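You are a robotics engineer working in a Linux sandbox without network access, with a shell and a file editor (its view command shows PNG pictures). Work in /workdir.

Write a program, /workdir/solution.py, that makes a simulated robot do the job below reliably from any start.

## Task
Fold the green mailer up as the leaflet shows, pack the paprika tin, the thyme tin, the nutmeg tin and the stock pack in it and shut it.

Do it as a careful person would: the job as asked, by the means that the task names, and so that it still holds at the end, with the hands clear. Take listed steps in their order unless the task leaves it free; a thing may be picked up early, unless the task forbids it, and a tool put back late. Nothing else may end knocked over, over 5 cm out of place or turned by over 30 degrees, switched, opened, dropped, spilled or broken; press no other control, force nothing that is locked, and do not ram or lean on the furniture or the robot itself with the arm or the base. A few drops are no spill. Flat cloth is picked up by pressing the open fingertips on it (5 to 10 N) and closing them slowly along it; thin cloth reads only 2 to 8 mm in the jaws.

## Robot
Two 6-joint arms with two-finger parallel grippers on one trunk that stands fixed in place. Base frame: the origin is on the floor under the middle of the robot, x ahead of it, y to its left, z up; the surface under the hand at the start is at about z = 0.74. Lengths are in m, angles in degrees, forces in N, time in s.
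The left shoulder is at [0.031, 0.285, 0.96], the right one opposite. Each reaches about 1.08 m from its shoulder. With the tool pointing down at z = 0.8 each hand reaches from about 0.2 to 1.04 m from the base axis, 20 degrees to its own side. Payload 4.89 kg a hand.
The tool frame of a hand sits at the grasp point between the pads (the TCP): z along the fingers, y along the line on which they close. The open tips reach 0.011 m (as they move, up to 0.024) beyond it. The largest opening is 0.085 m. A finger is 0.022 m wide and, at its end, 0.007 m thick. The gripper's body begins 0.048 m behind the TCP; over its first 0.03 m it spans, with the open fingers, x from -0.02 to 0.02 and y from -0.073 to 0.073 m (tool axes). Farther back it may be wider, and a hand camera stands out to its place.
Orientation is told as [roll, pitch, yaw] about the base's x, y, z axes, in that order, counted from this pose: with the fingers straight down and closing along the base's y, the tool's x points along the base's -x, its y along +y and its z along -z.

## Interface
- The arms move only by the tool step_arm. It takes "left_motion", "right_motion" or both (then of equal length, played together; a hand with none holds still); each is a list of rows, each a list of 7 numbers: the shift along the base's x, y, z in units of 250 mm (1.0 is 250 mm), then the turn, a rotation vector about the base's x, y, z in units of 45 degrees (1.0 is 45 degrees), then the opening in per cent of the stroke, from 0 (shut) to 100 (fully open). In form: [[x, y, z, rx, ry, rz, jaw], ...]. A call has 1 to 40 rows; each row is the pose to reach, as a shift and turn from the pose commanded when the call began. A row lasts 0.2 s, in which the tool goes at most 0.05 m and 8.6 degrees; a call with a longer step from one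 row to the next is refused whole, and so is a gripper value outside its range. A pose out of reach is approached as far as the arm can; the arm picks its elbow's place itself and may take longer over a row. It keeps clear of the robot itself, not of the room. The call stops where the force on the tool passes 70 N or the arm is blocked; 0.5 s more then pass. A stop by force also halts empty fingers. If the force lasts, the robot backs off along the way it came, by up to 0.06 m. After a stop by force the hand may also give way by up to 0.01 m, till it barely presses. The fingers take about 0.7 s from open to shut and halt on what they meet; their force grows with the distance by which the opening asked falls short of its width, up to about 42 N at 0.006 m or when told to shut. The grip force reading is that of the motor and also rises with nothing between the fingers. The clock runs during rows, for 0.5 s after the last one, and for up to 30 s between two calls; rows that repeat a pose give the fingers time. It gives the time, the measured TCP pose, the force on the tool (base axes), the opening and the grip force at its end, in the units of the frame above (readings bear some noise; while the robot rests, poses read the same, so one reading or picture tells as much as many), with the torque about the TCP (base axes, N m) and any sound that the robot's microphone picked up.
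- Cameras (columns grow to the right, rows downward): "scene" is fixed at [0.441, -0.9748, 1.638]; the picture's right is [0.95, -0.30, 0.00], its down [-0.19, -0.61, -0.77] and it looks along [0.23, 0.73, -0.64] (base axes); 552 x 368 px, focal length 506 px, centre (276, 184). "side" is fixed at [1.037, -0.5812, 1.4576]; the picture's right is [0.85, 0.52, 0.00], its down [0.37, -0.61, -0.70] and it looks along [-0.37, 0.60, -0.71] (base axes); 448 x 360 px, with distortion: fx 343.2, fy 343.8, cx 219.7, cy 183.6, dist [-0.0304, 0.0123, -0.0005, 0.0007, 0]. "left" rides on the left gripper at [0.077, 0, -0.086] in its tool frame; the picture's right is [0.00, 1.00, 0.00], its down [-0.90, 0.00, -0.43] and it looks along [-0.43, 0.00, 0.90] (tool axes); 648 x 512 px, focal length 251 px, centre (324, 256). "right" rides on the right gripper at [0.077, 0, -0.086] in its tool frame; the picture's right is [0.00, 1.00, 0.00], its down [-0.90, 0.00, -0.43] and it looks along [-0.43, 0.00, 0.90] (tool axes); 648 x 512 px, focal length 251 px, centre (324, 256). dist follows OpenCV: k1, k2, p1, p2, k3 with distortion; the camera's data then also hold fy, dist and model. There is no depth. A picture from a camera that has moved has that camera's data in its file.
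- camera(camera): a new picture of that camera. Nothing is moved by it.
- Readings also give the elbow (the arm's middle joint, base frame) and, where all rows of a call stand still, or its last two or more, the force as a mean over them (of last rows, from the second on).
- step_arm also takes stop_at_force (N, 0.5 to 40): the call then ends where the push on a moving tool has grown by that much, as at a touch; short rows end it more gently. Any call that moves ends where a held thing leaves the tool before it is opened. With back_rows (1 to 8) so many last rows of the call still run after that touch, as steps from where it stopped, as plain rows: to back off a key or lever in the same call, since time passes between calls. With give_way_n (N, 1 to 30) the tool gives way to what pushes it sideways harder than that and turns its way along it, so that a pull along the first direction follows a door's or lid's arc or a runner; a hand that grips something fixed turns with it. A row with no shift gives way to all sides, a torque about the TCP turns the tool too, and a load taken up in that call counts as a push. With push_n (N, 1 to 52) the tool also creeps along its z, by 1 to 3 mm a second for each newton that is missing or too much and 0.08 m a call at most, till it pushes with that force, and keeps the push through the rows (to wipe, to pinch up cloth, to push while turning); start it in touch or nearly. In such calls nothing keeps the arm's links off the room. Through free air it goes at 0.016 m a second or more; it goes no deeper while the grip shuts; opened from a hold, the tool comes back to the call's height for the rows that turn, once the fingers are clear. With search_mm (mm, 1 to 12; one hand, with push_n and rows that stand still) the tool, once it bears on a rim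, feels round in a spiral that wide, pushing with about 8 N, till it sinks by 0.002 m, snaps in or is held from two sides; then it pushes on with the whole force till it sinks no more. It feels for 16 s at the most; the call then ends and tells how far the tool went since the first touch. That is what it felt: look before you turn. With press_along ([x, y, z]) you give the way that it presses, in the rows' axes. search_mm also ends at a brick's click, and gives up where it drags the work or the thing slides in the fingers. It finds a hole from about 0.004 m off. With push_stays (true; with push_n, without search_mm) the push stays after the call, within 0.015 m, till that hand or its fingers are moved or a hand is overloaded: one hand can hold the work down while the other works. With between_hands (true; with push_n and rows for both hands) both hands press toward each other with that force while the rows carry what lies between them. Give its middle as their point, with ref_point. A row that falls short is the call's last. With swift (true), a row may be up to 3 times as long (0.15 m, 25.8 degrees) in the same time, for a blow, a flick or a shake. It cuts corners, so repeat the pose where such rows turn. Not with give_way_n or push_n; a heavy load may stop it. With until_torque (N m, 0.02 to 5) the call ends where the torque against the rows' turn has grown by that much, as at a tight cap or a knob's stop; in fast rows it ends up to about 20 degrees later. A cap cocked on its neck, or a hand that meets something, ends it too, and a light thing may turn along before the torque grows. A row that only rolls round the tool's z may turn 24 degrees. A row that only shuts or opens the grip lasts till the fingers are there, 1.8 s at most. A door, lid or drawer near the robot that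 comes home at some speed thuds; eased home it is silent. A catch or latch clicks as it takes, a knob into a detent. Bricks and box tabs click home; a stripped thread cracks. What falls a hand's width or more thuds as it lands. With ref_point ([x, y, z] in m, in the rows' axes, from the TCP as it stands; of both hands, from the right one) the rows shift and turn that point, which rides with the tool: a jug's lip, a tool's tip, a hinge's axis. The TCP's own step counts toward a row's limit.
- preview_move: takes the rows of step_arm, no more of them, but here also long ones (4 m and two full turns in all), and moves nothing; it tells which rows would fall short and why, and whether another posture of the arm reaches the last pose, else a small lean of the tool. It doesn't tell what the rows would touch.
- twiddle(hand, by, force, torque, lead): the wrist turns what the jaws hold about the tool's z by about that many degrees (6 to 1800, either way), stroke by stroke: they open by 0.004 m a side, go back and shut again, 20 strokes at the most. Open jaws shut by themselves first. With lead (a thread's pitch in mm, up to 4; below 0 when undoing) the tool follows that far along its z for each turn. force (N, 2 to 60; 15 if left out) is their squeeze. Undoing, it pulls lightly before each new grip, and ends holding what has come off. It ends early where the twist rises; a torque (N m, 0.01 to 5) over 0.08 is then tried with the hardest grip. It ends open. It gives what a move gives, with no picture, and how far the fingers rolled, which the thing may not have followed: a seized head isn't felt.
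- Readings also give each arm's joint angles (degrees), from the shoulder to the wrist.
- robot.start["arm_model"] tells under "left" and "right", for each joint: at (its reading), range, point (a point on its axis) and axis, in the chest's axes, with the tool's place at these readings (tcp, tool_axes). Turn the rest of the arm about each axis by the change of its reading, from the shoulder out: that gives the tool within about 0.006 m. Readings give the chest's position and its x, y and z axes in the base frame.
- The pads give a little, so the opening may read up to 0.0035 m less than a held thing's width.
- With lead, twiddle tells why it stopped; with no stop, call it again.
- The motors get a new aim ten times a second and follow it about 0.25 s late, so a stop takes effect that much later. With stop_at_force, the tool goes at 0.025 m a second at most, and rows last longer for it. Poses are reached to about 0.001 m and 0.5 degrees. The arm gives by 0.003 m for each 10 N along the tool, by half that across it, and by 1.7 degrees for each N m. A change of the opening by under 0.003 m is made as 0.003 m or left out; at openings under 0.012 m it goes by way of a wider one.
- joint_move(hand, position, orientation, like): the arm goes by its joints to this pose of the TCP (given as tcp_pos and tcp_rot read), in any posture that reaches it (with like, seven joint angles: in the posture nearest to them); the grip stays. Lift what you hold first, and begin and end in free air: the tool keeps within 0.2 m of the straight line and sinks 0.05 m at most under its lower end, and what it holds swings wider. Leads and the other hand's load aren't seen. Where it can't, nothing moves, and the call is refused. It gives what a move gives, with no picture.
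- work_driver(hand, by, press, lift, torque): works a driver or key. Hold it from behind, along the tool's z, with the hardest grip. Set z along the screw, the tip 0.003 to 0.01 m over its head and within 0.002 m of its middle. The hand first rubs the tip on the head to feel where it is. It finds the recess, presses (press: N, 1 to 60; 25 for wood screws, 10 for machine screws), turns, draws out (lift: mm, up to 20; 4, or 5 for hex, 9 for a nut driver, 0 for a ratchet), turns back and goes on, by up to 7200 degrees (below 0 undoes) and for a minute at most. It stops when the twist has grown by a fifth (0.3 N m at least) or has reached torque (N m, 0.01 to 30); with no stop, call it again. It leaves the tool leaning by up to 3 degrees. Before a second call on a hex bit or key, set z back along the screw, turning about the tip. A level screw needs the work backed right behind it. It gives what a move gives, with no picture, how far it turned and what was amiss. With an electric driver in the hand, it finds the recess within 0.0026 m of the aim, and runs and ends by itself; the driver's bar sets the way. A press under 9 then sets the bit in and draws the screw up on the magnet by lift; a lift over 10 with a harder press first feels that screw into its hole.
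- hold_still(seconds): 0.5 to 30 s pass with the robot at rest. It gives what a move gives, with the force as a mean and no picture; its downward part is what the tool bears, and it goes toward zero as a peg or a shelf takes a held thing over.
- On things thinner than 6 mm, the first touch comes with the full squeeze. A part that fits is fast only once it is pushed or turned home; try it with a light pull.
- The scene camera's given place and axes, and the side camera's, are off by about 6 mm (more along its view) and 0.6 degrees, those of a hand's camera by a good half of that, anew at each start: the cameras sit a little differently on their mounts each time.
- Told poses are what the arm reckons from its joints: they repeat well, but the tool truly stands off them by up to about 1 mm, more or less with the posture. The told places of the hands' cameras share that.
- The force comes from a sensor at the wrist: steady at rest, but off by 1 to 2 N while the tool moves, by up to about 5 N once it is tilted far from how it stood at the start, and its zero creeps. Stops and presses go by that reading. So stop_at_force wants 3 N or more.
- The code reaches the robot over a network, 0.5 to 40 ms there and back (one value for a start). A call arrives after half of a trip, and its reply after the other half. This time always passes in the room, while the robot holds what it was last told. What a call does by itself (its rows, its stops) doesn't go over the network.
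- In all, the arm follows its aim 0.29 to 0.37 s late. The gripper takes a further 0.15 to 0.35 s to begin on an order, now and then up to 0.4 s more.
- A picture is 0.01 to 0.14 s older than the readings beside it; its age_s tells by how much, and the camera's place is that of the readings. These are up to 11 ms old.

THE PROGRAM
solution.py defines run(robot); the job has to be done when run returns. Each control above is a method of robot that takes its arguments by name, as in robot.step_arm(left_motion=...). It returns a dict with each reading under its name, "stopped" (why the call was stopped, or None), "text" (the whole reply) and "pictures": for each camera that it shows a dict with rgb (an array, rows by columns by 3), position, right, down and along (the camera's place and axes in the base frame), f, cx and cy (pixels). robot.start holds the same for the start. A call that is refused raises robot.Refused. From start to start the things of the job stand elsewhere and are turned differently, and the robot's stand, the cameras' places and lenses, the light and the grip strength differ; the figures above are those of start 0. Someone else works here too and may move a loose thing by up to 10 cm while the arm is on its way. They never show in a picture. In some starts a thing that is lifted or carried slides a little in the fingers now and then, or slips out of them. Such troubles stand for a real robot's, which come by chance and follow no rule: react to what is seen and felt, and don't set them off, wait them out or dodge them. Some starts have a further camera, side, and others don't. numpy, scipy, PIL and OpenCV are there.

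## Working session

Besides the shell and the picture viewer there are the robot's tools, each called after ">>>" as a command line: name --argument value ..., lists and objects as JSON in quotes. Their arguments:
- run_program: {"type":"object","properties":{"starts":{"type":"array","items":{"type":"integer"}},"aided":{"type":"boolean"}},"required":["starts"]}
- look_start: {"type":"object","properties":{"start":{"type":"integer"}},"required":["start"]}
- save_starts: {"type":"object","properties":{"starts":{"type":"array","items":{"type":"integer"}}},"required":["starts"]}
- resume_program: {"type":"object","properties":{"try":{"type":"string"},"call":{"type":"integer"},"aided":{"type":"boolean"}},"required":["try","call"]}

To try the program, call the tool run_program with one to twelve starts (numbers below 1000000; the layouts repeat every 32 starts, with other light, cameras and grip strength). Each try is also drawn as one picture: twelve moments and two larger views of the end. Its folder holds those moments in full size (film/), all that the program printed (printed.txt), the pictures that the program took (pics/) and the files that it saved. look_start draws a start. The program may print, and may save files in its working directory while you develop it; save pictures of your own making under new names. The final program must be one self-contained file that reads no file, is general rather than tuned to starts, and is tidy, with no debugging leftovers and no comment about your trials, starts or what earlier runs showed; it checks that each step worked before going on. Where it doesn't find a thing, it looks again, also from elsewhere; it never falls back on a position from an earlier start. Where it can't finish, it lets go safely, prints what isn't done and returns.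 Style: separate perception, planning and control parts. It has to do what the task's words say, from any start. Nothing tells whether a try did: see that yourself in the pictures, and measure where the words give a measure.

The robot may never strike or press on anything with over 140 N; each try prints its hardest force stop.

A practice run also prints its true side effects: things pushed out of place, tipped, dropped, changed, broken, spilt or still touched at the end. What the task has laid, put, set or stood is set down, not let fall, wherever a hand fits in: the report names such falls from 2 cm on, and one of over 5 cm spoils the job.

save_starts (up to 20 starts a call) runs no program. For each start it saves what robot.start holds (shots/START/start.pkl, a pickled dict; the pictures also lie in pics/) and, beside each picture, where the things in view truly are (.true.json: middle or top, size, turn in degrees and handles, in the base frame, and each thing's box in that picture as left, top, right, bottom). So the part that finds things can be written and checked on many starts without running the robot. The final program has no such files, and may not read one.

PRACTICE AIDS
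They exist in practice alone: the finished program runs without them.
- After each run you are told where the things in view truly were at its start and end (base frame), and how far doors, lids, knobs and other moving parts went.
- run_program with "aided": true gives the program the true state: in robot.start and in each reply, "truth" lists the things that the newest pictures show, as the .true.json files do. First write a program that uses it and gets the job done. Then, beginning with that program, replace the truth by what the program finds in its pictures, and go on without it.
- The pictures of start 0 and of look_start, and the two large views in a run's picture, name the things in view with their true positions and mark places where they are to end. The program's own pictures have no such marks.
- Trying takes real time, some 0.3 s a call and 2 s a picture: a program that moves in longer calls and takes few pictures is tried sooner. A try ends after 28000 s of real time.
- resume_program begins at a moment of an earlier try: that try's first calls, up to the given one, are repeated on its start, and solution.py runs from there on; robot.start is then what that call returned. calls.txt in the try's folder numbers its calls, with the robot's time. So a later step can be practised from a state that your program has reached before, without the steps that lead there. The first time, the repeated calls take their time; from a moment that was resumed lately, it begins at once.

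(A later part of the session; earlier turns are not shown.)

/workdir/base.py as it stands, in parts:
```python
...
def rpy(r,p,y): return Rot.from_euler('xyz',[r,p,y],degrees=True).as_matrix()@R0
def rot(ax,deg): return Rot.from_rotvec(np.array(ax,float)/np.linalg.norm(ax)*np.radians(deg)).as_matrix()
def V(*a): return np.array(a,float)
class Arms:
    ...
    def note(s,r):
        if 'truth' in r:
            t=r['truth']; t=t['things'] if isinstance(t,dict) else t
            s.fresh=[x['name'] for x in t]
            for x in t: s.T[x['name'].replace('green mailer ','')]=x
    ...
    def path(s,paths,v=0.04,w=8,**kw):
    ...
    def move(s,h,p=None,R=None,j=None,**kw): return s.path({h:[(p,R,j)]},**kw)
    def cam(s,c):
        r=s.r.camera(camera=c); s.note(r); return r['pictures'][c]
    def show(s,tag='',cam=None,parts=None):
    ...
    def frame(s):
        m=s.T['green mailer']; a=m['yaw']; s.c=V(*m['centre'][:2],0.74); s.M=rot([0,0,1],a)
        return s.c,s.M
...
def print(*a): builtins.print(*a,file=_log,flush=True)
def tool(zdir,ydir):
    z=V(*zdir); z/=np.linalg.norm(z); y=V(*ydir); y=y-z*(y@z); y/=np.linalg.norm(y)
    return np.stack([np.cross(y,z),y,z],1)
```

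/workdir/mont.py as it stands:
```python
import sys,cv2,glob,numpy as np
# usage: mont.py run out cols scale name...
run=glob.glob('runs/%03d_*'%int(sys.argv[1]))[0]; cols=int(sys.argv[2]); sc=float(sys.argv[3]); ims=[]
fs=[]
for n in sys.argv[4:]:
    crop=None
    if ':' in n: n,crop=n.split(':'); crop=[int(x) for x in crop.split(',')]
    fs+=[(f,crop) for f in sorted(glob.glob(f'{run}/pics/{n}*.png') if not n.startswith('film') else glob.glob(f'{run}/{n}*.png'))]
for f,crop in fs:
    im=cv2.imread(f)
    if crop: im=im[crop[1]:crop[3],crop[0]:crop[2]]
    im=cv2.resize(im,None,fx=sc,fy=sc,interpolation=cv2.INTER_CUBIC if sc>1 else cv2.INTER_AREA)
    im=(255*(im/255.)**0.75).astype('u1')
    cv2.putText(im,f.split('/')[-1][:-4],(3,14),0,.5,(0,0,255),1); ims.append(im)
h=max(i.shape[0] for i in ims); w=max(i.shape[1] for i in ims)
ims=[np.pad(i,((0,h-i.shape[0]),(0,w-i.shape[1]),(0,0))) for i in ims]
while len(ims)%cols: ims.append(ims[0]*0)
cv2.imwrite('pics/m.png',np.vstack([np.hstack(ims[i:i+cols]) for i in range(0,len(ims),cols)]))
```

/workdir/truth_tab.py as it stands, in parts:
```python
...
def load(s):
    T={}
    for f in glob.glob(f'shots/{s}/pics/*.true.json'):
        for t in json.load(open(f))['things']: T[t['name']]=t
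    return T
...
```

```bash
cd /workdir; cat $(ls -d runs/* | tail -1)/log.txt | grep -v 'the force on the tool ch'| sed 's/ l\[[^]]*\]//'
```

```text
lpush t6 F[-1.5,-3.9,13.4] w86 r[233.3,-189.1,319.1] F[-0.2,-0.2,0.2] w85  M [0.0,0.0,1.0] -89.0 0 
drag t18 F[-5.5,-12.3,45.2] w86 r[177.8,-9.1,26.0] F[4.8,0.0,9.7] w0  M [0.0,0.0,1.0] -89.0 0 
drag t20 F[-5.2,-12.2,44.9] w86 r[172.7,-8.5,26.5] F[5.2,-0.9,10.8] w0  M [0.0,0.0,1.0] -89.0 0 
rtouch t28 F[-4.8,-12.2,45.0] w86 r[27.1,-86.4,13.6] F[1.2,0.5,1.5] w85  M [0.0,1.0,1.0] -89.0 0 
-0.6378546869833299
edge -117.0 t30 F[-4.5,-11.8,45.1] w86 r[30.4,-76.2,14.0] F[-0.5,-0.9,1.1] w85  M [0.0,1.0,1.0] -89.0 0 
edge -113.0 t31 F[-4.8,-11.2,44.9] w86 r[30.1,-73.8,13.5] F[1.6,-6.3,2.1] w85  M [0.0,1.0,1.0] -89.0 0 
edge -110.0 t32 F[-2.3,-6.3,41.5] w86 r[30.2,-71.4,13.6] F[1.8,-9.4,3.4] w86  M [1.1,3.0,1.0] -89.0 0 
edge -108.0 t33 F[-1.8,-3.9,40.3] w86 r[30.4,-70.5,13.1] F[2.5,-12.0,3.4] w86  M [1.1,4.0,1.0] -89.0 0 
edge -106.0 t34 F[-1.7,-1.3,39.5] w86 r[30.4,-68.9,13.3] F[1.7,-14.3,3.6] w86  M [1.1,5.0,1.0] -88.0 0 
edge -104.0 t35 F[-1.3,1.6,37.4] w87 r[30.8,-67.5,13.2] F[2.8,-16.5,4.6] w86  M [1.1,6.0,1.0] -88.0 0 
edge -102.0 t36 F[-1.8,3.1,37.2] w87 r[30.9,-66.4,12.9] F[2.8,-18.0,5.4] w86  M [1.1,7.0,1.0] -88.0 0 
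arc 3 t37 F[-1.9,2.6,37.3] w87 r[30.8,-66.4,13.6] F[3.5,-16.7,0.0] w86  M [1.1,7.0,1.0] -88.0 0 
arc 6 t38 F[-1.9,3.2,37.0] w87 r[30.6,-66.0,16.2] F[4.5,-17.6,-0.4] w86  M [1.1,7.0,1.0] -88.0 0 FW=3.1
arc 9 t38 F[-2.1,4.0,36.2] w87 r[31.2,-65.0,20.1] F[3.1,-15.9,-1.0] w86  M [1.1,8.0,1.0] -88.0 0 FW=6.7
arc 12 t39 F[-2.2,3.9,36.7] w87 r[31.1,-64.4,22.5] F[3.6,-14.5,-1.0] w86  M [1.1,8.0,1.0] -88.0 0 FW=8.9
arc 15 t40 F[-2.3,3.7,36.4] w87 r[30.8,-63.7,25.8] F[3.3,-13.3,-1.4] w86  M [1.1,8.0,1.0] -88.0 0 FW=12.2
arc 18 t41 F[-1.9,4.1,36.3] w87 r[31.1,-62.9,28.8] F[3.2,-15.3,-1.6] w86  M [1.1,8.0,1.0] -88.0 0 FW=15.0
arc 21 t42 F[-1.8,4.0,36.0] w87 r[30.9,-61.8,32.1] F[3.9,-15.8,-0.4] w86  M [1.1,8.0,1.0] -88.0 0 FW=18.7
arc 25 t43 F[-1.7,4.5,35.6] w87 r[30.9,-60.0,36.0] F[3.0,-15.4,-0.1] w86  M [1.1,8.0,1.0] -88.0 0 FW=23.0
arc 30 t44 F[-2.4,4.2,36.6] w87 r[30.7,-57.4,41.4] F[2.4,-15.3,1.2] w86  M [1.1,8.0,1.0] -88.0 0 FW=28.8
arc 35 t44 F[-2.4,4.0,36.7] w87 r[30.9,-54.4,46.3] F[1.9,-14.5,3.5] w86  M [1.1,8.0,1.0] -88.0 0 FW=34.7
arc 40 t45 F[-1.7,6.4,36.8] w87 r[30.8,-51.7,50.2] F[0.9,-15.5,2.7] w86  M [1.1,8.0,1.0] -88.0 0 FW=39.1
arc 45 t46 F[-1.0,8.9,37.1] w87 r[30.5,-49.4,53.0] F[2.7,-17.9,1.9] w86  M [1.1,8.0,1.0] -88.0 0 FW=42.8
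free t50 F[-2.0,3.3,37.7] w87 r[30.5,-93.8,43.4] F[0.3,0.2,-0.2] w85  M [1.1,8.0,1.0] -88.0 0 FW=17.0
```

```bash
cd /workdir; tail -3 runs/013*/calls.txt; cat base.py > solution.py; cat >> solution.py <<'E'
def run(robot):
    A=Arms(robot)
    c,M=A.frame(); W=lambda x,y,z:c+M@V(x,y,z)/1000
    A.show('start')
    ori=lambda t:M@rot([1,0,0],t)@tool([0,0,-1],[-1,0,0])
    tip=V(-0.011,0,0.024)
    def T(y,z,t=0): return (W(30,y,z)-ori(t)@tip,ori(t),0)
    A.move('right',A.p['right']+V(-.02,0,.05)); A.move('right',*T(-135,70,35)); A.move('right',*T(-130,17,55)); A.show('low')
    def push(a,r=45):  # tip on the outer face
        t=np.clip(100-a,30,55); a=np.radians(a); return T(-59-r*np.cos(a)-1.5*np.sin(a),1.5+r*np.sin(a)-1.5*np.cos(a),t)
    A.move('right',*T(-120,13,55))
    prev=20
    for a in (60,75,90,105,120,135,150):
        A.path({'right':[push(b) for b in np.linspace(prev,a,10)]}); A.show('push %d'%a)
        A.path({'right':[push(b) for b in np.linspace(a,max(20,a-60),8)]}); A.show('released'); prev=max(20,a-60)
        if a in(90,120):
            r=robot.hold_still(seconds=25); A.note(r); A.last=r; A.show('waited','right')
E
```

```text
37 46.1 s camera
38 50.3 s step_arm
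39 50.4 s camera
```

>>> resume_program --try "013_start26" --call 38 --aided true

```text
start 26: the program ran to its end; ended at 145 s after 22 calls; force stops 0; side effects: spice box is still touched; spice box front is still touched; picture: runs/014_start26/film.png
truly, at the start (base frame, m): green mailer middle [0.677, -0.031, 0.741], turned -89.0 degrees; paprika tin middle [0.725, 0.327, 0.75], turned 27.0 degrees; green mailer inside top [0.681, -0.031, 0.743], turned -89.0 degrees; thyme tin middle [0.554, 0.154, 0.75], turned 4.0 degrees; nutmeg tin middle [0.627, -0.347, 0.75], turned -33.0 degrees; stock pack middle [0.586, -0.257, 0.749], turned 14.0 degrees; green mailer left front ear middle [0.588, 0.093, 0.741], turned to -0.0 degrees (shut 90.0, open 0.0); green mailer left inner wall middle [0.674, 0.166, 0.741], turned to 0.0 degrees (shut 90.0, open 0.0); green mailer left wall top middle [0.674, 0.134, 0.741], turned to 0.0 degrees (shut 90.0, open 0.0); green mailer left outer wall middle [0.675, 0.101, 0.741], turned to -0.0 degrees (shut 90.0, open 0.0); green mailer front wall middle [0.589, -0.033, 0.741], turned to 0.0 degrees (shut 90.0, open 0.0); green mailer right front ear middle [0.593, -0.159, 0.741], turned to -0.0 degrees (shut 90.0, open 0.0); green mailer left back ear middle [0.762, 0.096, 0.741], turned to 0.0 degrees (shut 90.0, open 0.0); green mailer right inner wall middle [0.681, -0.228, 0.741], turned to 0.0 degrees (shut 90.0, open 0.0); green mailer right wall top middle [0.68, -0.196, 0.741], turned to 0.0 degrees (shut 90.0, open 0.0); green mailer right outer wall middle [0.679, -0.164, 0.741], turned to -0.0 degrees (shut 90.0, open 0.0)
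truly, at the end (base frame, m): green mailer middle [0.701, -0.029, 0.741], turned -83.0 degrees; paprika tin middle [0.725, 0.327, 0.75], turned 27.0 degrees; green mailer inside top [0.705, -0.028, 0.743], turned -83.0 degrees; thyme tin middle [0.554, 0.154, 0.75], turned 4.0 degrees; nutmeg tin middle [0.627, -0.347, 0.75], turned -33.0 degrees; stock pack middle [0.586, -0.257, 0.749], turned 14.0 degrees; green mailer front wall middle [0.633, -0.037, 0.769], turned to 70.4 degrees (shut 90.0, open 0.0); green mailer back wall middle [0.789, -0.018, 0.742], turned to 0.0 degrees (shut 90.0, open 0.0); green mailer right front ear middle [0.649, -0.162, 0.768], turned to 0.0 degrees (shut 90.0, open 0.0); green mailer left outer wall middle [0.685, 0.103, 0.742], turned to 0.2 degrees (shut 90.0, open 0.0); green mailer left front ear middle [0.618, 0.088, 0.768], turned to -0.0 degrees (shut 90.0, open 0.0); green mailer right outer wall middle [0.718, -0.16, 0.742], turned to 0.2 degrees (shut 90.0, open 0.0); green mailer left back ear middle [0.771, 0.107, 0.742], turned to 0.3 degrees (shut 90.0, open 0.0); green mailer left wall top middle [0.681, 0.135, 0.742], turned to -0.0 degrees (shut 90.0, open 0.0); green mailer right back ear middle [0.803, -0.143, 0.742], turned to 0.1 degrees (shut 90.0, open 0.0); green mailer right wall top middle [0.722, -0.192, 0.742], turned to -0.1 degrees (shut 90.0, open 0.0)
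truly, parts that move: green mailer left front ear turns from 90 (shut) to 0 (open) degrees: -0 at the start, -0 to 0.1 on the way, -0 at the end; green mailer left inner wall turns from 90 (shut) to 0 (open) degrees: 0 at the start, 0 to 0 on the way, 0 at the end; green mailer left wall top turns from 90 (shut) to 0 (open) degrees: 0 at the start, 0 to 0 on the way, -0 at the end; green mailer left outer wall turns from 90 (shut) to 0 (open) degrees: -0 at the start, -0 to 0.8 on the way, 0.2 at the end; green mailer front wall turns from 90 (shut) to 0 (open) degrees: 0 at the start, 0 to 130.4 on the way, 70.4 at the end; green mailer right front ear turns from 90 (shut) to 0 (open) degrees: -0 at the start, -0 to -0 on the way, 0 at the end; green mailer left back ear turns from 90 (shut) to 0 (open) degrees: 0 at the start, 0 to 0.3 on the way, 0.3 at the end; green mailer right inner wall turns from 90 (shut) to 0 (open) degrees: 0 at the start, 0 to 0.1 on the way, 0.1 at the end
```

```bash
cd /workdir; cat $(ls -d runs/* | tail -1)/log.txt | grep -v 'the force on the tool ch'| sed 's/ l\[[^]]*\]//'
```

```text
start t50 F[-2.0,3.4,37.7] w87 r[27.7,-102.4,43.6] F[0.3,0.2,-0.2] w85  M [0.0,0.0,1.0] -88.0 0 FW=17.0
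low t56 F[-1.7,3.2,38.1] w87 r[29.9,-155.9,22.5] F[4.9,1.1,0.3] w0  M [0.0,0.0,1.0] -88.0 0 FW=17.0
   off by right 0.009491605998990663  [0.2, -40.8, 1.9]
right_force: [-19.9, -7.4, 18.0]
right_ft_torque: [0.37, -0.26, 0.37]
right_width: 0.0
right_gripper_force: 28.1
right_joint angles: [28.7, 39.3, 0.0, 121.1, 198.0, 106.9, 20.9]
right_elbow: [0.2931, -0.2851, 1.2891]
right joints allow a turn about the tool's z of: [150.0, -190.0]

push 60 t59 F[-3.8,9.5,34.1] w88 r[30.0,-112.5,58.5] F[6.7,-20.1,18.0] w0  M [0.1,4.0,1.0] -87.0 0 FW=52.9 LOW=0.7
released t62 F[-4.8,15.1,32.1] w88 r[31.2,-129.6,22.4] F[13.1,-22.1,23.7] w0  M [-0.7,8.0,1.0] -85.0 0 FW=15.0 LOW=0.6
push 75 t64 F[-4.2,14.0,30.4] w88 r[29.8,-94.7,65.3] F[8.6,-25.8,30.2] w0  M [-2.5,13.1,1.0] -84.0 0 FW=55.3 LOW=0.7
released t66 F[-4.1,12.4,31.6] w88 r[31.4,-124.1,22.2] F[11.5,-7.6,22.9] w0  M [-2.5,13.1,1.0] -84.0 0 FW=13.1 LOW=0.7
   off by right 0.010009759676542135  [0.0, -30.7, 2.0]
right_force: [-20.4, -6.7, 36.7]
right_ft_torque: [0.32, -0.28, 0.28]
right_width: 0.0
right_gripper_force: 28.1
right_joint angles: [25.6, 35.1, 0.0, 113.9, 177.5, 101.7, 20.7]
right_elbow: [0.2769, -0.3081, 1.3081]
right joints allow a turn about the tool's z of: [150.0, -190.0]

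push 90 t69 F[-3.9,13.7,29.8] w88 r[28.6,-80.6,71.6] F[6.0,-20.6,36.7] w0  M [-2.5,15.1,1.0] -84.0 0 FW=67.7 LOW=0.8
   off by right 0.008114851242993536  ot: [0.2, -55.2, 1.4]
right_force: [4.0, -8.1, 29.1]
right_ft_torque: [0.33, -0.34, 0.6]
right_width: 0.0
right_gripper_force: 30.8
right_joint angles: [31.4, 53.7, 0.0, 120.6, 225.6, 114.0, 18.2]
right_elbow: [0.3491, -0.2361, 1.212]
right joints allow a turn about the tool's z of: [150.0, -190.0]

released t72 F[-4.0,12.0,30.9] w88 r[31.8,-118.7,22.3] F[8.2,3.7,29.1] w0  M [-3.4,17.1,1.0] -83.0 0 FW=11.0 LOW=0.7
waited t97 F[-4.0,10.6,31.1] w88 r[31.8,-118.8,22.3] F[8.3,3.3,29.0] w0  M [-2.4,17.1,1.0] -83.0 0 FW=11.2 LOW=0.7
   off by right 0.01237993737903834  t: [0.0, -28.1, 2.5]
right_force: [-7.6, -3.6, -0.1]
right_ft_torque: [0.35, -0.01, 0.22]
right_width: 0.0
right_gripper_force: 28.1
right_joint angles: [24.9, 37.6, 0.0, 112.2, 176.0, 100.3, 20.0]
right_elbow: [0.2921, -0.305, 1.297]
right joints allow a turn about the tool's z of: [150.0, -190.0]

push 105 t100 F[-4.3,9.8,32.0] w88 r[29.2,-73.9,48.8] F[3.3,-7.7,-0.1] w0  M [-2.4,17.1,1.0] -83.0 0 FW=69.3 LOW=0.7
released t103 F[-3.9,9.4,31.7] w88 r[30.1,-116.2,37.2] F[5.1,1.4,-0.7] w0  M [-2.4,17.1,1.0] -83.0 0 FW=35.1 LOW=0.7
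push 120 t106 F[-3.9,9.4,31.8] w88 r[30.1,-57.8,57.7] F[2.6,-4.2,1.9] w0  M [-2.4,17.1,1.0] -83.0 0 FW=96.1 LOW=0.7
released t109 F[-3.9,8.7,32.8] w88 r[30.3,-104.4,50.8] F[4.5,-0.8,-0.7] w0  M [-2.4,17.1,1.0] -83.0 0 FW=47.3 LOW=0.7
waited t134 F[-3.7,8.2,32.3] w88 r[30.5,-104.4,50.3] F[4.5,0.1,-0.6] w0  M [-2.4,16.1,1.0] -83.0 0 FW=47.3 LOW=0.6
push 135 t137 F[-3.5,8.2,32.0] w88 r[29.9,-48.6,51.5] F[2.8,-4.3,3.5] w0  M [-2.4,16.1,1.0] -83.0 0 FW=112.2 LOW=0.6
released t140 F[-3.6,7.9,32.1] w88 r[30.3,-91.0,59.3] F[3.3,-0.1,-0.6] w0  M [-2.4,16.1,1.0] -83.0 0 FW=57.8 LOW=0.6
push 150 t142 F[-3.7,8.1,32.1] w88 r[29.8,-40.6,42.7] F[2.6,-2.6,5.3] w0  M [-2.4,16.1,1.0] -83.0 0 FW=130.4
released t144 F[-3.5,7.7,32.3] w88 r[29.9,-79.5,61.0] F[2.8,0.4,-0.3] w0  M [-2.4,16.1,1.0] -83.0 0 FW=70.4
```

```bash
cd /workdir; cat base.py > solution.py; cat >> solution.py <<'E'
def run(robot):
    A=Arms(robot)
    c,M=A.frame(); W=lambda x,y,z:c+M@V(x,y,z)/1000
    A.show('start')
    A.move('right',A.p['right']+V(-.02,0,.08)); A.move('left',A.p['left']+V(0,0,.05))
    RL=M@rot([1,0,0],-15)@tool([0,0,-1],[0,1,0])
    RL=M@rot([0,1,0],-15)@tool([0,0,-1],[0,1,0])
    A.move('left',W(-50,35,90),RL,0); A.move('left',W(-50,35,35))
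    A.move('left',W(-50,35,20),stop_at_force=4,v=0.002)
    A.move('left',push_n=30,push_stays=True,press_along=[0,0,-1]); A.show('lpush')
    ori=lambda t:M@rot([1,0,0],t)@tool([0,0,-1],[0,-1,0])
    tip=V(0,0,0.024)
    def T(y,z,t=0): return (W(50,y,z)-ori(t)@tip,ori(t),0)
    A.move('right',*T(-135,70,35)); A.move('right',*T(-130,9,45)); A.show('low')
    def push(a,r=45):  # tip on the outer face
        t=np.clip(110-a,10,45); a=np.radians(a); return T(-59-r*np.cos(a)-5*np.sin(a),1.5+r*np.sin(a)-5*np.cos(a),t)
    A.move('right',*T(-115,9,45))
    prev=20
    for a in (60,90,110,130,150,165,178):
        A.path({'right':[push(b) for b in np.linspace(prev,a,12)]}); A.show('push %d'%a)
        prev=max(15,a*.5-25)
        A.path({'right':[push(b) for b in np.linspace(a,prev,12)]}); A.show('released')
        if a in(110,178):
            r=robot.hold_still(seconds=25); A.note(r); A.last=r; A.show('waited','right')
    A.path({'right':[push(b) for b in np.linspace(prev,178,12)]}); A.show('push again')
    r=robot.hold_still(seconds=10)
    A.path({'right':[push(b) for b in np.linspace(178,prev,12)]}); A.show('released')
    A.move('right',W(50,-120,120)); A.move('left',W(-50,35,120))
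    # photograph the left gripper
    A.path({'left':[(V(.62,.12,1.0),rpy(0,0,0),0)],'right':[(V(.62,-.2,1.0),rpy(0,0,0),100)]})
    A.move('right',V(.62,-.1,1.12),tool([0,1,.35],[-1,0,0]))
    A.cam('right'); A.move('left',R=rpy(0,0,-90)); A.cam('right'); A.move('left',j=100); A.move('left',j=100); A.cam('right')
    pickle.dump(A.last,open('last.pkl','wb'))
E
```

```text
(no output)
```

>>> resume_program --try "013_start26" --call 38 --aided true

```text
start 26: the program ran to its end; ended at 196 s after 40 calls; force stops 0; side effects: none; picture: runs/015_start26/film.png
truly, at the start (base frame, m): green mailer middle [0.677, -0.031, 0.741], turned -89.0 degrees; paprika tin middle [0.725, 0.327, 0.75], turned 27.0 degrees; green mailer inside top [0.681, -0.031, 0.743], turned -89.0 degrees; thyme tin middle [0.554, 0.154, 0.75], turned 4.0 degrees; nutmeg tin middle [0.627, -0.347, 0.75], turned -33.0 degrees; stock pack middle [0.586, -0.257, 0.749], turned 14.0 degrees; green mailer left front ear middle [0.588, 0.093, 0.741], turned to -0.0 degrees (shut 90.0, open 0.0); green mailer left inner wall middle [0.674, 0.166, 0.741], turned to 0.0 degrees (shut 90.0, open 0.0); green mailer left wall top middle [0.674, 0.134, 0.741], turned to 0.0 degrees (shut 90.0, open 0.0); green mailer left outer wall middle [0.675, 0.101, 0.741], turned to -0.0 degrees (shut 90.0, open 0.0); green mailer front wall middle [0.589, -0.033, 0.741], turned to 0.0 degrees (shut 90.0, open 0.0); green mailer right front ear middle [0.593, -0.159, 0.741], turned to -0.0 degrees (shut 90.0, open 0.0); green mailer left back ear middle [0.762, 0.096, 0.741], turned to 0.0 degrees (shut 90.0, open 0.0); green mailer right inner wall middle [0.681, -0.228, 0.741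], turned to 0.0 degrees (shut 90.0, open 0.0); green mailer right wall top middle [0.68, -0.196, 0.741], turned to 0.0 degrees (shut 90.0, open 0.0); green mailer right outer wall middle [0.679, -0.164, 0.741], turned to -0.0 degrees (shut 90.0, open 0.0)
truly, at the end (base frame, m): green mailer middle [0.688, -0.032, 0.742], turned -85.0 degrees; paprika tin middle [0.725, 0.327, 0.75], turned 27.0 degrees; green mailer inside top [0.692, -0.031, 0.743], turned -85.0 degrees; thyme tin middle [0.554, 0.154, 0.75], turned 4.0 degrees; nutmeg tin middle [0.627, -0.347, 0.75], turned -33.0 degrees; stock pack middle [0.586, -0.257, 0.749], turned 14.0 degrees; green mailer left front ear middle [0.605, 0.081, 0.771], turned to -43.5 degrees (shut 90.0, open 0.0); green mailer left wall top middle [0.675, 0.133, 0.742], turned to 0.0 degrees (shut 90.0, open 0.0); green mailer left outer wall middle [0.678, 0.101, 0.742], turned to 0.0 degrees (shut 90.0, open 0.0); green mailer left inner wall middle [0.673, 0.165, 0.742], turned to -0.0 degrees (shut 90.0, open 0.0); green mailer front wall middle [0.632, -0.036, 0.77], turned to 95.6 degrees (shut 90.0, open 0.0); green mailer left back ear middle [0.765, 0.101, 0.742], turned to 0.0 degrees (shut 90.0, open 0.0); green mailer back wall middle [0.776, -0.024, 0.742], turned to 0.0 degrees (shut 90.0, open 0.0); green mailer right front ear middle [0.624, -0.156, 0.771], turned to -43.5 degrees (shut 90.0, open 0.0); green mailer left lid wing middle [0.854, 0.095, 0.742], turned to 0.0 degrees (shut 90.0, open 0.0); green mailer right outer wall middle [0.699, -0.164, 0.742], turned to 0.0 degrees (shut 90.0, open 0.0)
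truly, parts that move: green mailer left front ear turns from 90 (shut) to 0 (open) degrees: -0 at the start, -77.3 to 0.1 on the way, -43.5 at the end; green mailer left inner wall turns from 90 (shut) to 0 (open) degrees: 0 at the start, 0 to 0 on the way, -0 at the end; green mailer left wall top turns from 90 (shut) to 0 (open) degrees: 0 at the start, 0 to 0 on the way, 0 at the end; green mailer left outer wall turns from 90 (shut) to 0 (open) degrees: -0 at the start, -0 to 0.2 on the way, 0 at the end; green mailer front wall turns from 90 (shut) to 0 (open) degrees: 0 at the start, 0 to 160.6 on the way, 95.6 at the end; green mailer right front ear turns from 90 (shut) to 0 (open) degrees: -0 at the start, -77.3 to -0 on the way, -43.5 at the end; green mailer left back ear turns from 90 (shut) to 0 (open) degrees: 0 at the start, 0 to 0.1 on the way, 0 at the end; green mailer right inner wall turns from 90 (shut) to 0 (open) degrees: 0 at the start, 0 to 0.1 on the way, 0.1 at the end
```

```bash
cd /workdir; cat $(ls -d runs/* | tail -1)/log.txt | grep -v 'the force on the tool ch'| sed 's/ l\[[^]]*\]//'; ls runs/015*/pics | grep png
```

```text
start t50 F[-2.0,3.4,37.7] w87 r[27.7,-102.4,43.6] F[0.3,0.2,-0.2] w85  M [0.0,0.0,1.0] -88.0 0 FW=17.0
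   stopped: stopped in row 2 (left hand): the held thing left the tool; the comman
lpush t59 F[-1.8,-2.8,11.5] w0 r[26.7,-122.2,123.3] F[-0.2,-0.5,-0.2] w85  M [-1.1,-3.0,1.0] -88.0 0 FW=17.0
low t62 F[-3.3,-8.9,30.7] w0 r[49.0,-146.9,26.6] F[3.8,0.7,-1.0] w0  M [-1.1,-3.0,1.0] -88.0 0 FW=17.0
push 60 t66 F[-6.7,2.7,28.8] w0 r[50.4,-104.8,55.9] F[7.5,-7.1,1.4] w0  M [-0.9,4.0,1.0] -86.0 0 FW=54.2
released t69 F[-4.5,5.0,29.9] w0 r[51.6,-125.1,27.7] F[11.6,-15.5,6.7] w0  M [-0.8,5.0,1.0] -86.0 0 FW=18.5
push 90 t72 F[-4.6,4.6,30.6] w0 r[48.9,-72.1,73.3] F[2.3,-4.6,8.9] w0  M [-0.8,5.0,1.0] -86.0 0 FW=83.8
released t75 F[-4.8,5.1,30.0] w0 r[50.5,-123.5,32.4] F[8.0,-12.3,7.8] w0  M [-0.8,5.0,1.0] -86.0 0 FW=25.0
push 110 t79 F[-4.6,4.4,30.3] w0 r[48.0,-51.6,74.7] F[-2.1,-2.2,10.7] w0  M [-0.8,5.0,1.0] -86.0 0 FW=102.2
released t82 F[-4.6,4.5,30.5] w0 r[50.4,-119.2,39.8] F[9.4,-8.3,6.7] w0  M [-0.8,5.0,1.0] -86.0 0 FW=33.3
waited t107 F[-4.6,5.0,30.4] w0 r[50.3,-119.2,39.5] F[9.1,-8.1,6.7] w0  M [-0.8,5.0,1.0] -86.0 0 FW=33.0
push 130 t111 F[-4.6,4.3,30.3] w0 r[48.4,-36.7,67.5] F[-1.4,0.0,7.4] w0  M [-0.8,5.0,1.0] -86.0 0 FW=120.8
released t115 F[-4.7,3.9,30.5] w0 r[49.7,-113.4,43.3] F[4.3,0.7,-0.9] w0  M [-0.8,5.0,1.0] -86.0 0 FW=59.8
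push 150 t118 F[-4.1,4.5,30.0] w0 r[48.9,-27.2,54.7] F[-2.1,-6.1,6.3] w0  M [-0.8,5.0,1.0] -86.0 0 FW=137.8 LFE=-5.4 RFE=-5.4
released t122 F[-4.5,3.8,30.8] w0 r[49.4,-108.8,49.8] F[4.1,1.1,-0.4] w0  M [-0.8,5.0,1.0] -86.0 0 FW=70.5 LFE=-0.9 RFE=-0.9
   off by right 0.008000372757110187  rot: [-10.0, -0.1, 92.2]
right_force: [-11.7, -1.7, 16.7]
right_ft_torque: [0.15, 0.05, 0.1]
right_width: 0.0
right_gripper_force: 29.3
right_joint angles: [19.0, 39.1, 0.0, 96.4, 145.0, 92.8, -73.3]
right_elbow: [0.311, -0.326, 1.29]
right joints allow a turn about the tool's z of: [240.0, -100.0]

push 165 t126 F[-3.9,5.1,29.8] w0 r[49.1,-23.0,49.3] F[1.3,-11.8,16.7] w0  M [-0.8,5.0,1.0] -86.0 0 FW=145.5 LFE=-21.5 RFE=-21.5
   off by right 0.008208205617516633  : [-44.9, -0.1, 91.8]
right_force: [0.8, -4.1, 0.1]
right_ft_torque: [0.42, 0.12, 0.49]
right_width: 0.0
right_gripper_force: 29.4
right_joint angles: [26.7, 43.3, 0.0, 122.1, 207.5, 107.3, -71.7]
right_elbow: [0.3169, -0.283, 1.2692]
right joints allow a turn about the tool's z of: [240.0, -100.0]

released t129 F[-4.2,4.1,30.5] w0 r[50.5,-102.3,45.8] F[4.1,0.7,0.1] w0  M [-0.8,5.0,1.0] -86.0 0 FW=78.2 LFE=-15.6 RFE=-15.6
   off by right 0.011386605675390692  [-10.3, -0.4, 92.1]
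right_force: [-8.8, -1.0, 21.4]
right_ft_torque: [0.11, -0.04, 0.07]
right_width: 0.0
right_gripper_force: 28.3
right_joint angles: [18.8, 40.0, 0.0, 96.2, 146.0, 92.5, -73.5]
right_elbow: [0.3159, -0.3251, 1.2859]
right joints allow a turn about the tool's z of: [240.0, -100.0]

push 178 t133 F[-3.9,4.9,29.7] w0 r[49.3,-19.6,43.0] F[0.7,-8.8,21.4] w0  M [-0.8,5.0,1.0] -86.0 0 FW=155.4 LFE=-55.2 RFE=-55.2
   off by right 0.01122943595171154  t: [-44.6, 0.3, 91.5]
right_force: [1.2, -4.3, -0.9]
right_ft_torque: [0.45, 0.04, 0.49]
right_width: 0.0
right_gripper_force: 29.2
right_joint angles: [26.7, 43.2, 0.0, 121.6, 206.3, 107.6, -71.6]
right_elbow: [0.317, -0.283, 1.2699]
right joints allow a turn about the tool's z of: [240.0, -100.0]

released t137 F[-4.2,3.5,30.9] w0 r[50.9,-98.9,45.6] F[4.3,1.0,-0.9] w0  M [-0.8,5.0,1.0] -86.0 0 FW=85.5 LFE=-36.8 RFE=-36.8
waited t162 F[-3.9,3.0,30.8] w0 r[50.9,-98.7,45.5] F[4.2,1.1,-0.8] w0  M [-0.8,5.0,1.0] -86.0 0 FW=85.5 LFE=-36.8 RFE=-36.8
push again t166 F[-3.6,4.3,29.5] w0 r[49.6,-18.5,39.4] F[1.0,-7.0,16.7] w0  M [-0.8,5.0,1.0] -86.0 0 FW=160.4 LFE=-75.8 RFE=-75.8
released t180 F[-4.0,0.6,31.7] w0 r[49.9,-100.4,57.0] F[4.2,1.0,-0.3] w0  M [-0.8,5.0,1.0] -86.0 0 FW=95.6 LFE=-43.5 RFE=-43.5
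   off by left 0.016300137291393648  ot: [-45.2, 0.0, 92.3]
right_force: [0.6, -4.4, -0.6]
right_ft_torque: [0.45, 0.02, 0.5]
right_width: 0.0
right_gripper_force: 29.7
right_joint angles: [27.6, 31.3, 0.0, 125.4, 199.1, 107.7, -71.6]
right_elbow: [0.2529, -0.3111, 1.323]
left joints allow a turn about the tool's z of: [100.0, -240.0]

   off by right 0.021958597405116798  : [-7.1, 42.0, 0.0, 89.3, 273.3, 7.1, 62.9]
right_elbow: [0.3431, -0.4481, 1.2759]
right hand out of reach, approached as far as the arm can: row 15 (row 15: joint 4 at its end (1 is at the shoulder); short by 0.004 m and 4.0 degrees)
right joints allow a turn about the tool's z of: [110.0, -230.0]

072_right.png
087_right.png
097_right.png
099_right.png
102_right.png
```

```bash
cd /workdir; python3 mont.py 15 3 1.0 097_right 099_right 102_right; cat runs/015*/pics/099_right.json; python3 -c "
import pickle;print(pickle.load(open('/workdir/runs/015_start26/last.pkl','rb'))['text'][:200])"
cat base.py > solution.py; cat >> solution.py <<'E'
def run(robot):
    A=Arms(robot)
    c,M=A.frame(); W=lambda x,y,z:c+M@V(x,y,z)/1000
    A.move('right',A.p['right']+V(-.02,0,.08))
    ori=lambda t:M@rot([1,0,0],t)@tool([0,0,-1],[0,-1,0])
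    tip=V(0,0,0.024)
    def T(y,z,t=0): return (W(60,y,z)-ori(t)@tip,ori(t),0)
    A.move('left',A.p['left']+V(0,0,.01)); A.move('left',A.p['left']+V(0,0,.05))
    RL=M@rot([0,1,0],-15)@rot([1,0,0],-10)@tool([0,0,-1],[0,1,0])
    A.move('left',W(-30,25,90),RL,0); A.move('left',W(-30,25,35))
    A.move('left',W(-30,25,20),stop_at_force=4,v=0.002)
    A.move('left',push_n=35,push_stays=True,press_along=[0,0,-1]); A.show('lpush')
    A.move('right',*T(-135,70,35)); A.move('right',*T(-130,9,45)); A.show('low')
    def push(a,r=52):  # tip on the outer face
        t=np.clip(110-a,10,45); a=np.radians(a); return T(-59-r*np.cos(a)-5*np.sin(a),1.5+r*np.sin(a)-5*np.cos(a),t)
    A.move('right',*T(-118,9,45))
    prev=20
    for a,dw in ((100,0),(100,0),(100,10),(100,30),(130,0),(130,0),(130,3),(130,10),(130,30),(130,90)):
        A.path({'right':[push(b) for b in np.linspace(prev,a,8)]}); A.show('push %d dwell %d'%(a,dw))
        while dw>0: r=robot.hold_still(seconds=min(30,dw)); dw-=30; A.note(r); A.last=r; A.show('   held')
        prev=35
        A.path({'right':[push(b) for b in np.linspace(a,prev,8)]}); A.show('   released')
    for i in range(3): r=robot.hold_still(seconds=30); A.note(r); A.last=r; A.show('   free')
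E
```

```text
{"position": [0.5913, -0.1879, 1.0182], "right": [-0.9655, 0.1782, 0.1899], "down": [0.0652, -0.5405, 0.8388], "along": [0.2522, 0.8222, 0.5101], "f": 251.0, "cx": 324.0, "cy": 256.0, "age_s": 0.02}time: 195.8
left_tcp_pos: [0.6204, 0.12, 0.9996]
left_tcp_rot: [-0.1, -0.1, -90.0]
left_force: [0.1, 0.2, -0.4]
left_mean force: [-0.03, 0.14, -0.17]
left_ft_torque: [-0.02, -0.01, 0.01]
left_width: 0
```

View /workdir/pics/m.png

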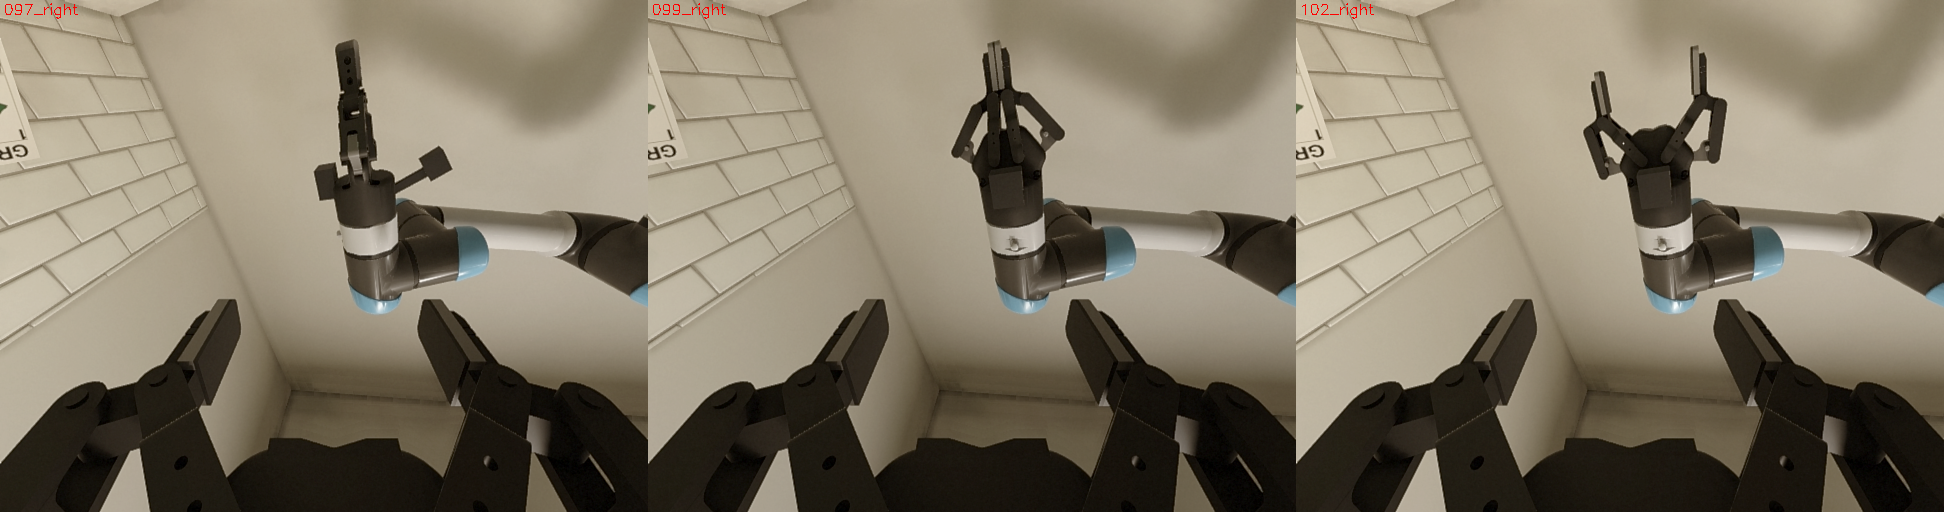

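>>> resume_program --try "013_start26" --call 38 --aided true

```text
start 26: the program ran to its end; ended at 390 s after 41 calls; force stops 0; side effects: spice box is still touched; picture: runs/016_start26/film.png
truly, at the start (base frame, m): green mailer middle [0.677, -0.031, 0.741], turned -89.0 degrees; paprika tin middle [0.725, 0.327, 0.75], turned 27.0 degrees; green mailer inside top [0.681, -0.031, 0.743], turned -89.0 degrees; thyme tin middle [0.554, 0.154, 0.75], turned 4.0 degrees; nutmeg tin middle [0.627, -0.347, 0.75], turned -33.0 degrees; stock pack middle [0.586, -0.257, 0.749], turned 14.0 degrees; green mailer left front ear middle [0.588, 0.093, 0.741], turned to -0.0 degrees (shut 90.0, open 0.0); green mailer left inner wall middle [0.674, 0.166, 0.741], turned to 0.0 degrees (shut 90.0, open 0.0); green mailer left wall top middle [0.674, 0.134, 0.741], turned to 0.0 degrees (shut 90.0, open 0.0); green mailer left outer wall middle [0.675, 0.101, 0.741], turned to -0.0 degrees (shut 90.0, open 0.0); green mailer front wall middle [0.589, -0.033, 0.741], turned to 0.0 degrees (shut 90.0, open 0.0); green mailer right front ear middle [0.593, -0.159, 0.741], turned to -0.0 degrees (shut 90.0, open 0.0); green mailer left back ear middle [0.762, 0.096, 0.741], turned to 0.0 degrees (shut 90.0, open 0.0); green mailer right inner wall middle [0.681, -0.228, 0.741], turned to 0.0 degrees (shut 90.0, open 0.0); green mailer right wall top middle [0.68, -0.196, 0.741], turned to 0.0 degrees (shut 90.0, open 0.0); green mailer right outer wall middle [0.679, -0.164, 0.741], turned to -0.0 degrees (shut 90.0, open 0.0)
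truly, at the end (base frame, m): green mailer middle [0.686, -0.032, 0.741], turned -87.0 degrees; paprika tin middle [0.725, 0.327, 0.75], turned 27.0 degrees; green mailer inside top [0.69, -0.032, 0.743], turned -87.0 degrees; thyme tin middle [0.554, 0.154, 0.75], turned 4.0 degrees; nutmeg tin middle [0.627, -0.347, 0.75], turned -33.0 degrees; stock pack middle [0.586, -0.257, 0.749], turned 14.0 degrees; green mailer back wall middle [0.774, -0.027, 0.741], turned to 0.0 degrees (shut 90.0, open 0.0); green mailer front wall middle [0.619, -0.036, 0.769], turned to 75.5 degrees (shut 90.0, open 0.0); green mailer right front ear middle [0.627, -0.162, 0.768], turned to 0.0 degrees (shut 90.0, open 0.0); green mailer left outer wall middle [0.678, 0.1, 0.742], turned to 0.1 degrees (shut 90.0, open 0.0); green mailer left back ear middle [0.765, 0.099, 0.742], turned to 0.0 degrees (shut 90.0, open 0.0); green mailer left front ear middle [0.613, 0.09, 0.768], turned to 0.1 degrees (shut 90.0, open 0.0); green mailer left wall top middle [0.676, 0.133, 0.742], turned to 0.0 degrees (shut 90.0, open 0.0); green mailer right outer wall middle [0.693, -0.164, 0.742], turned to 0.1 degrees (shut 90.0, open 0.0); green mailer lid middle [0.86, -0.022, 0.741], turned to -0.0 degrees (shut 90.0, open 0.0); green mailer right back ear middle [0.779, -0.153, 0.742], turned to 0.0 degrees (shut 90.0, open 0.0)
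truly, parts that move: green mailer left front ear turns from 90 (shut) to 0 (open) degrees: -0 at the start, -0 to 0.1 on the way, 0.1 at the end; green mailer left inner wall turns from 90 (shut) to 0 (open) degrees: 0 at the start, 0 to 0 on the way, 0 at the end; green mailer left wall top turns from 90 (shut) to 0 (open) degrees: 0 at the start, 0 to 0 on the way, 0 at the end; green mailer left outer wall turns from 90 (shut) to 0 (open) degrees: -0 at the start, -0 to 0.2 on the way, 0.1 at the end; green mailer front wall turns from 90 (shut) to 0 (open) degrees: 0 at the start, 0 to 127.6 on the way, 75.5 at the end; green mailer right front ear turns from 90 (shut) to 0 (open) degrees: -0 at the start, -0 to -0 on the way, 0 at the end; green mailer left back ear turns from 90 (shut) to 0 (open) degrees: 0 at the start, 0 to 0 on the way, 0 at the end; green mailer right inner wall turns from 90 (shut) to 0 (open) degrees: 0 at the start, 0 to 0 on the way, 0 at the end
```

```bash
cd /workdir; cat $(ls -d runs/* | tail -1)/log.txt | grep -v 'the force on the tool ch'| sed 's/ l\[.*\] w0 r/ r/' | grep -v '^right'
```

```text
   off by left 0.009734474818910316  t: [-4.1, 0.1, 91.1]
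left joints allow a turn about the tool's z of: [190.0, -150.0]

   stopped: stopped in row 2 (left hand): the held thing left the tool; the comman
lpush t60 r[26.7,-122.2,123.3] F[0.3,-0.2,-0.2] w85  M [-0.1,-3.0,1.0] -88.0 0 FW=17.0
low t63 r[59.6,-146.6,26.4] F[4.2,1.0,0.5] w0  M [-0.1,-3.0,1.0] -88.0 0 FW=17.0
push 100 dwell 0 t66 r[59.8,-59.5,77.1] F[-0.2,-2.7,-1.4] w0  M [-0.0,-1.0,1.0] -87.0 0 FW=100.3
   released t69 r[59.7,-121.5,44.4] F[4.0,0.7,0.0] w0  M [-0.0,-1.0,1.0] -87.0 0 FW=50.0
push 100 dwell 0 t72 r[60.0,-60.1,77.8] F[-0.7,-3.9,-0.8] w0  M [-0.0,-1.0,1.0] -87.0 0 FW=99.4
   released t75 r[59.9,-121.2,43.8] F[4.4,0.1,-1.1] w0  M [-0.0,-1.0,1.0] -87.0 0 FW=52.5
push 100 dwell 10 t78 r[59.6,-60.0,77.5] F[1.0,-3.3,-1.7] w0  M [-0.0,-1.0,1.0] -87.0 0 FW=99.5
   held t88 r[59.7,-59.9,77.5] F[1.2,-3.0,-1.7] w0  M [-0.0,-1.0,1.0] -87.0 0 FW=99.5
   released t91 r[59.7,-121.7,44.4] F[4.6,0.2,0.1] w0  M [-0.0,-1.0,1.0] -87.0 0 FW=57.6
push 100 dwell 30 t94 r[59.7,-60.0,77.5] F[0.3,-3.3,-0.7] w0  M [0.0,0.0,1.0] -87.0 0 FW=99.5
   held t125 r[60.0,-59.7,77.6] F[1.8,-3.0,-0.8] w0  M [0.0,0.0,1.0] -87.0 0 FW=99.5
   released t128 r[59.6,-121.7,43.7] F[4.3,0.4,-0.9] w0  M [0.0,0.0,1.0] -87.0 0 FW=57.7
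push 130 dwell 0 t130 r[59.4,-34.5,69.0] F[0.6,-2.9,1.7] w0  M [0.0,0.0,1.0] -87.0 0 FW=126.6
   released t133 r[60.2,-121.2,44.6] F[4.0,0.8,-0.2] w0  M [0.0,0.0,1.0] -87.0 0 FW=64.2
push 130 dwell 0 t136 r[59.5,-34.0,67.9] F[1.5,-3.9,-0.3] w0  M [0.0,0.0,1.0] -87.0 0 FW=127.6
   released t139 r[60.0,-121.7,44.1] F[4.4,1.0,-0.7] w0  M [0.0,0.0,1.0] -87.0 0 FW=67.4
push 130 dwell 3 t142 r[59.6,-34.3,68.7] F[1.9,-3.0,1.7] w0  M [0.0,0.0,1.0] -87.0 0 FW=127.0
   held t145 r[59.5,-34.3,68.7] F[2.4,-2.4,1.8] w0  M [0.0,0.0,1.0] -87.0 0 FW=127.1
   released t148 r[59.6,-121.7,44.3] F[3.7,1.1,-0.6] w0  M [0.0,0.0,1.0] -87.0 0 FW=73.3
push 130 dwell 10 t151 r[59.6,-34.3,68.0] F[1.3,-4.2,0.5] w0  M [0.0,0.0,1.0] -87.0 0 FW=127.5
   held t162 r[59.6,-34.0,68.0] F[1.7,-3.9,0.4] w0  M [0.0,0.0,1.0] -87.0 0 FW=127.6
   released t164 r[59.9,-121.5,44.0] F[4.3,1.0,0.2] w0  M [0.0,0.0,1.0] -87.0 0 FW=75.5
push 130 dwell 30 t167 r[59.7,-34.6,68.4] F[1.7,-2.7,0.7] w0  M [0.0,0.0,1.0] -87.0 0 FW=126.9
   held t198 r[59.8,-34.3,68.3] F[-0.5,-2.2,0.6] w0  M [0.0,0.0,1.0] -87.0 0 FW=127.1
   released t201 r[59.6,-122.1,44.2] F[4.4,0.8,0.3] w0  M [0.0,0.0,1.0] -87.0 0 FW=75.5
push 130 dwell 90 t204 r[59.6,-34.3,68.2] F[1.3,-2.9,0.1] w0  M [0.0,0.0,1.0] -87.0 0 FW=126.9
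   held t234 r[59.6,-34.1,68.4] F[1.1,-1.9,-0.1] w0  M [0.0,0.0,1.0] -87.0 0 FW=126.9
   held t265 r[59.6,-34.0,68.5] F[0.9,-1.8,0.6] w0  M [0.0,0.0,1.0] -87.0 0 FW=126.8
   held t295 r[59.6,-34.0,68.6] F[1.0,-1.6,0.7] w0  M [0.0,1.0,1.0] -87.0 0 FW=126.7
   released t298 r[59.7,-121.1,44.6] F[4.2,0.6,-0.4] w0  M [0.0,1.0,1.0] -87.0 0 FW=75.5
   free t329 r[59.6,-121.0,44.6] F[4.0,0.7,-0.3] w0  M [0.0,1.0,1.0] -87.0 0 FW=75.5
   free t359 r[59.6,-121.0,44.6] F[3.9,0.3,0.0] w0  M [0.0,1.0,1.0] -87.0 0 FW=75.5
   free t390 r[59.6,-121.0,44.6] F[3.9,0.7,0.2] w0  M [0.0,1.0,1.0] -87.0 0 FW=75.5
```

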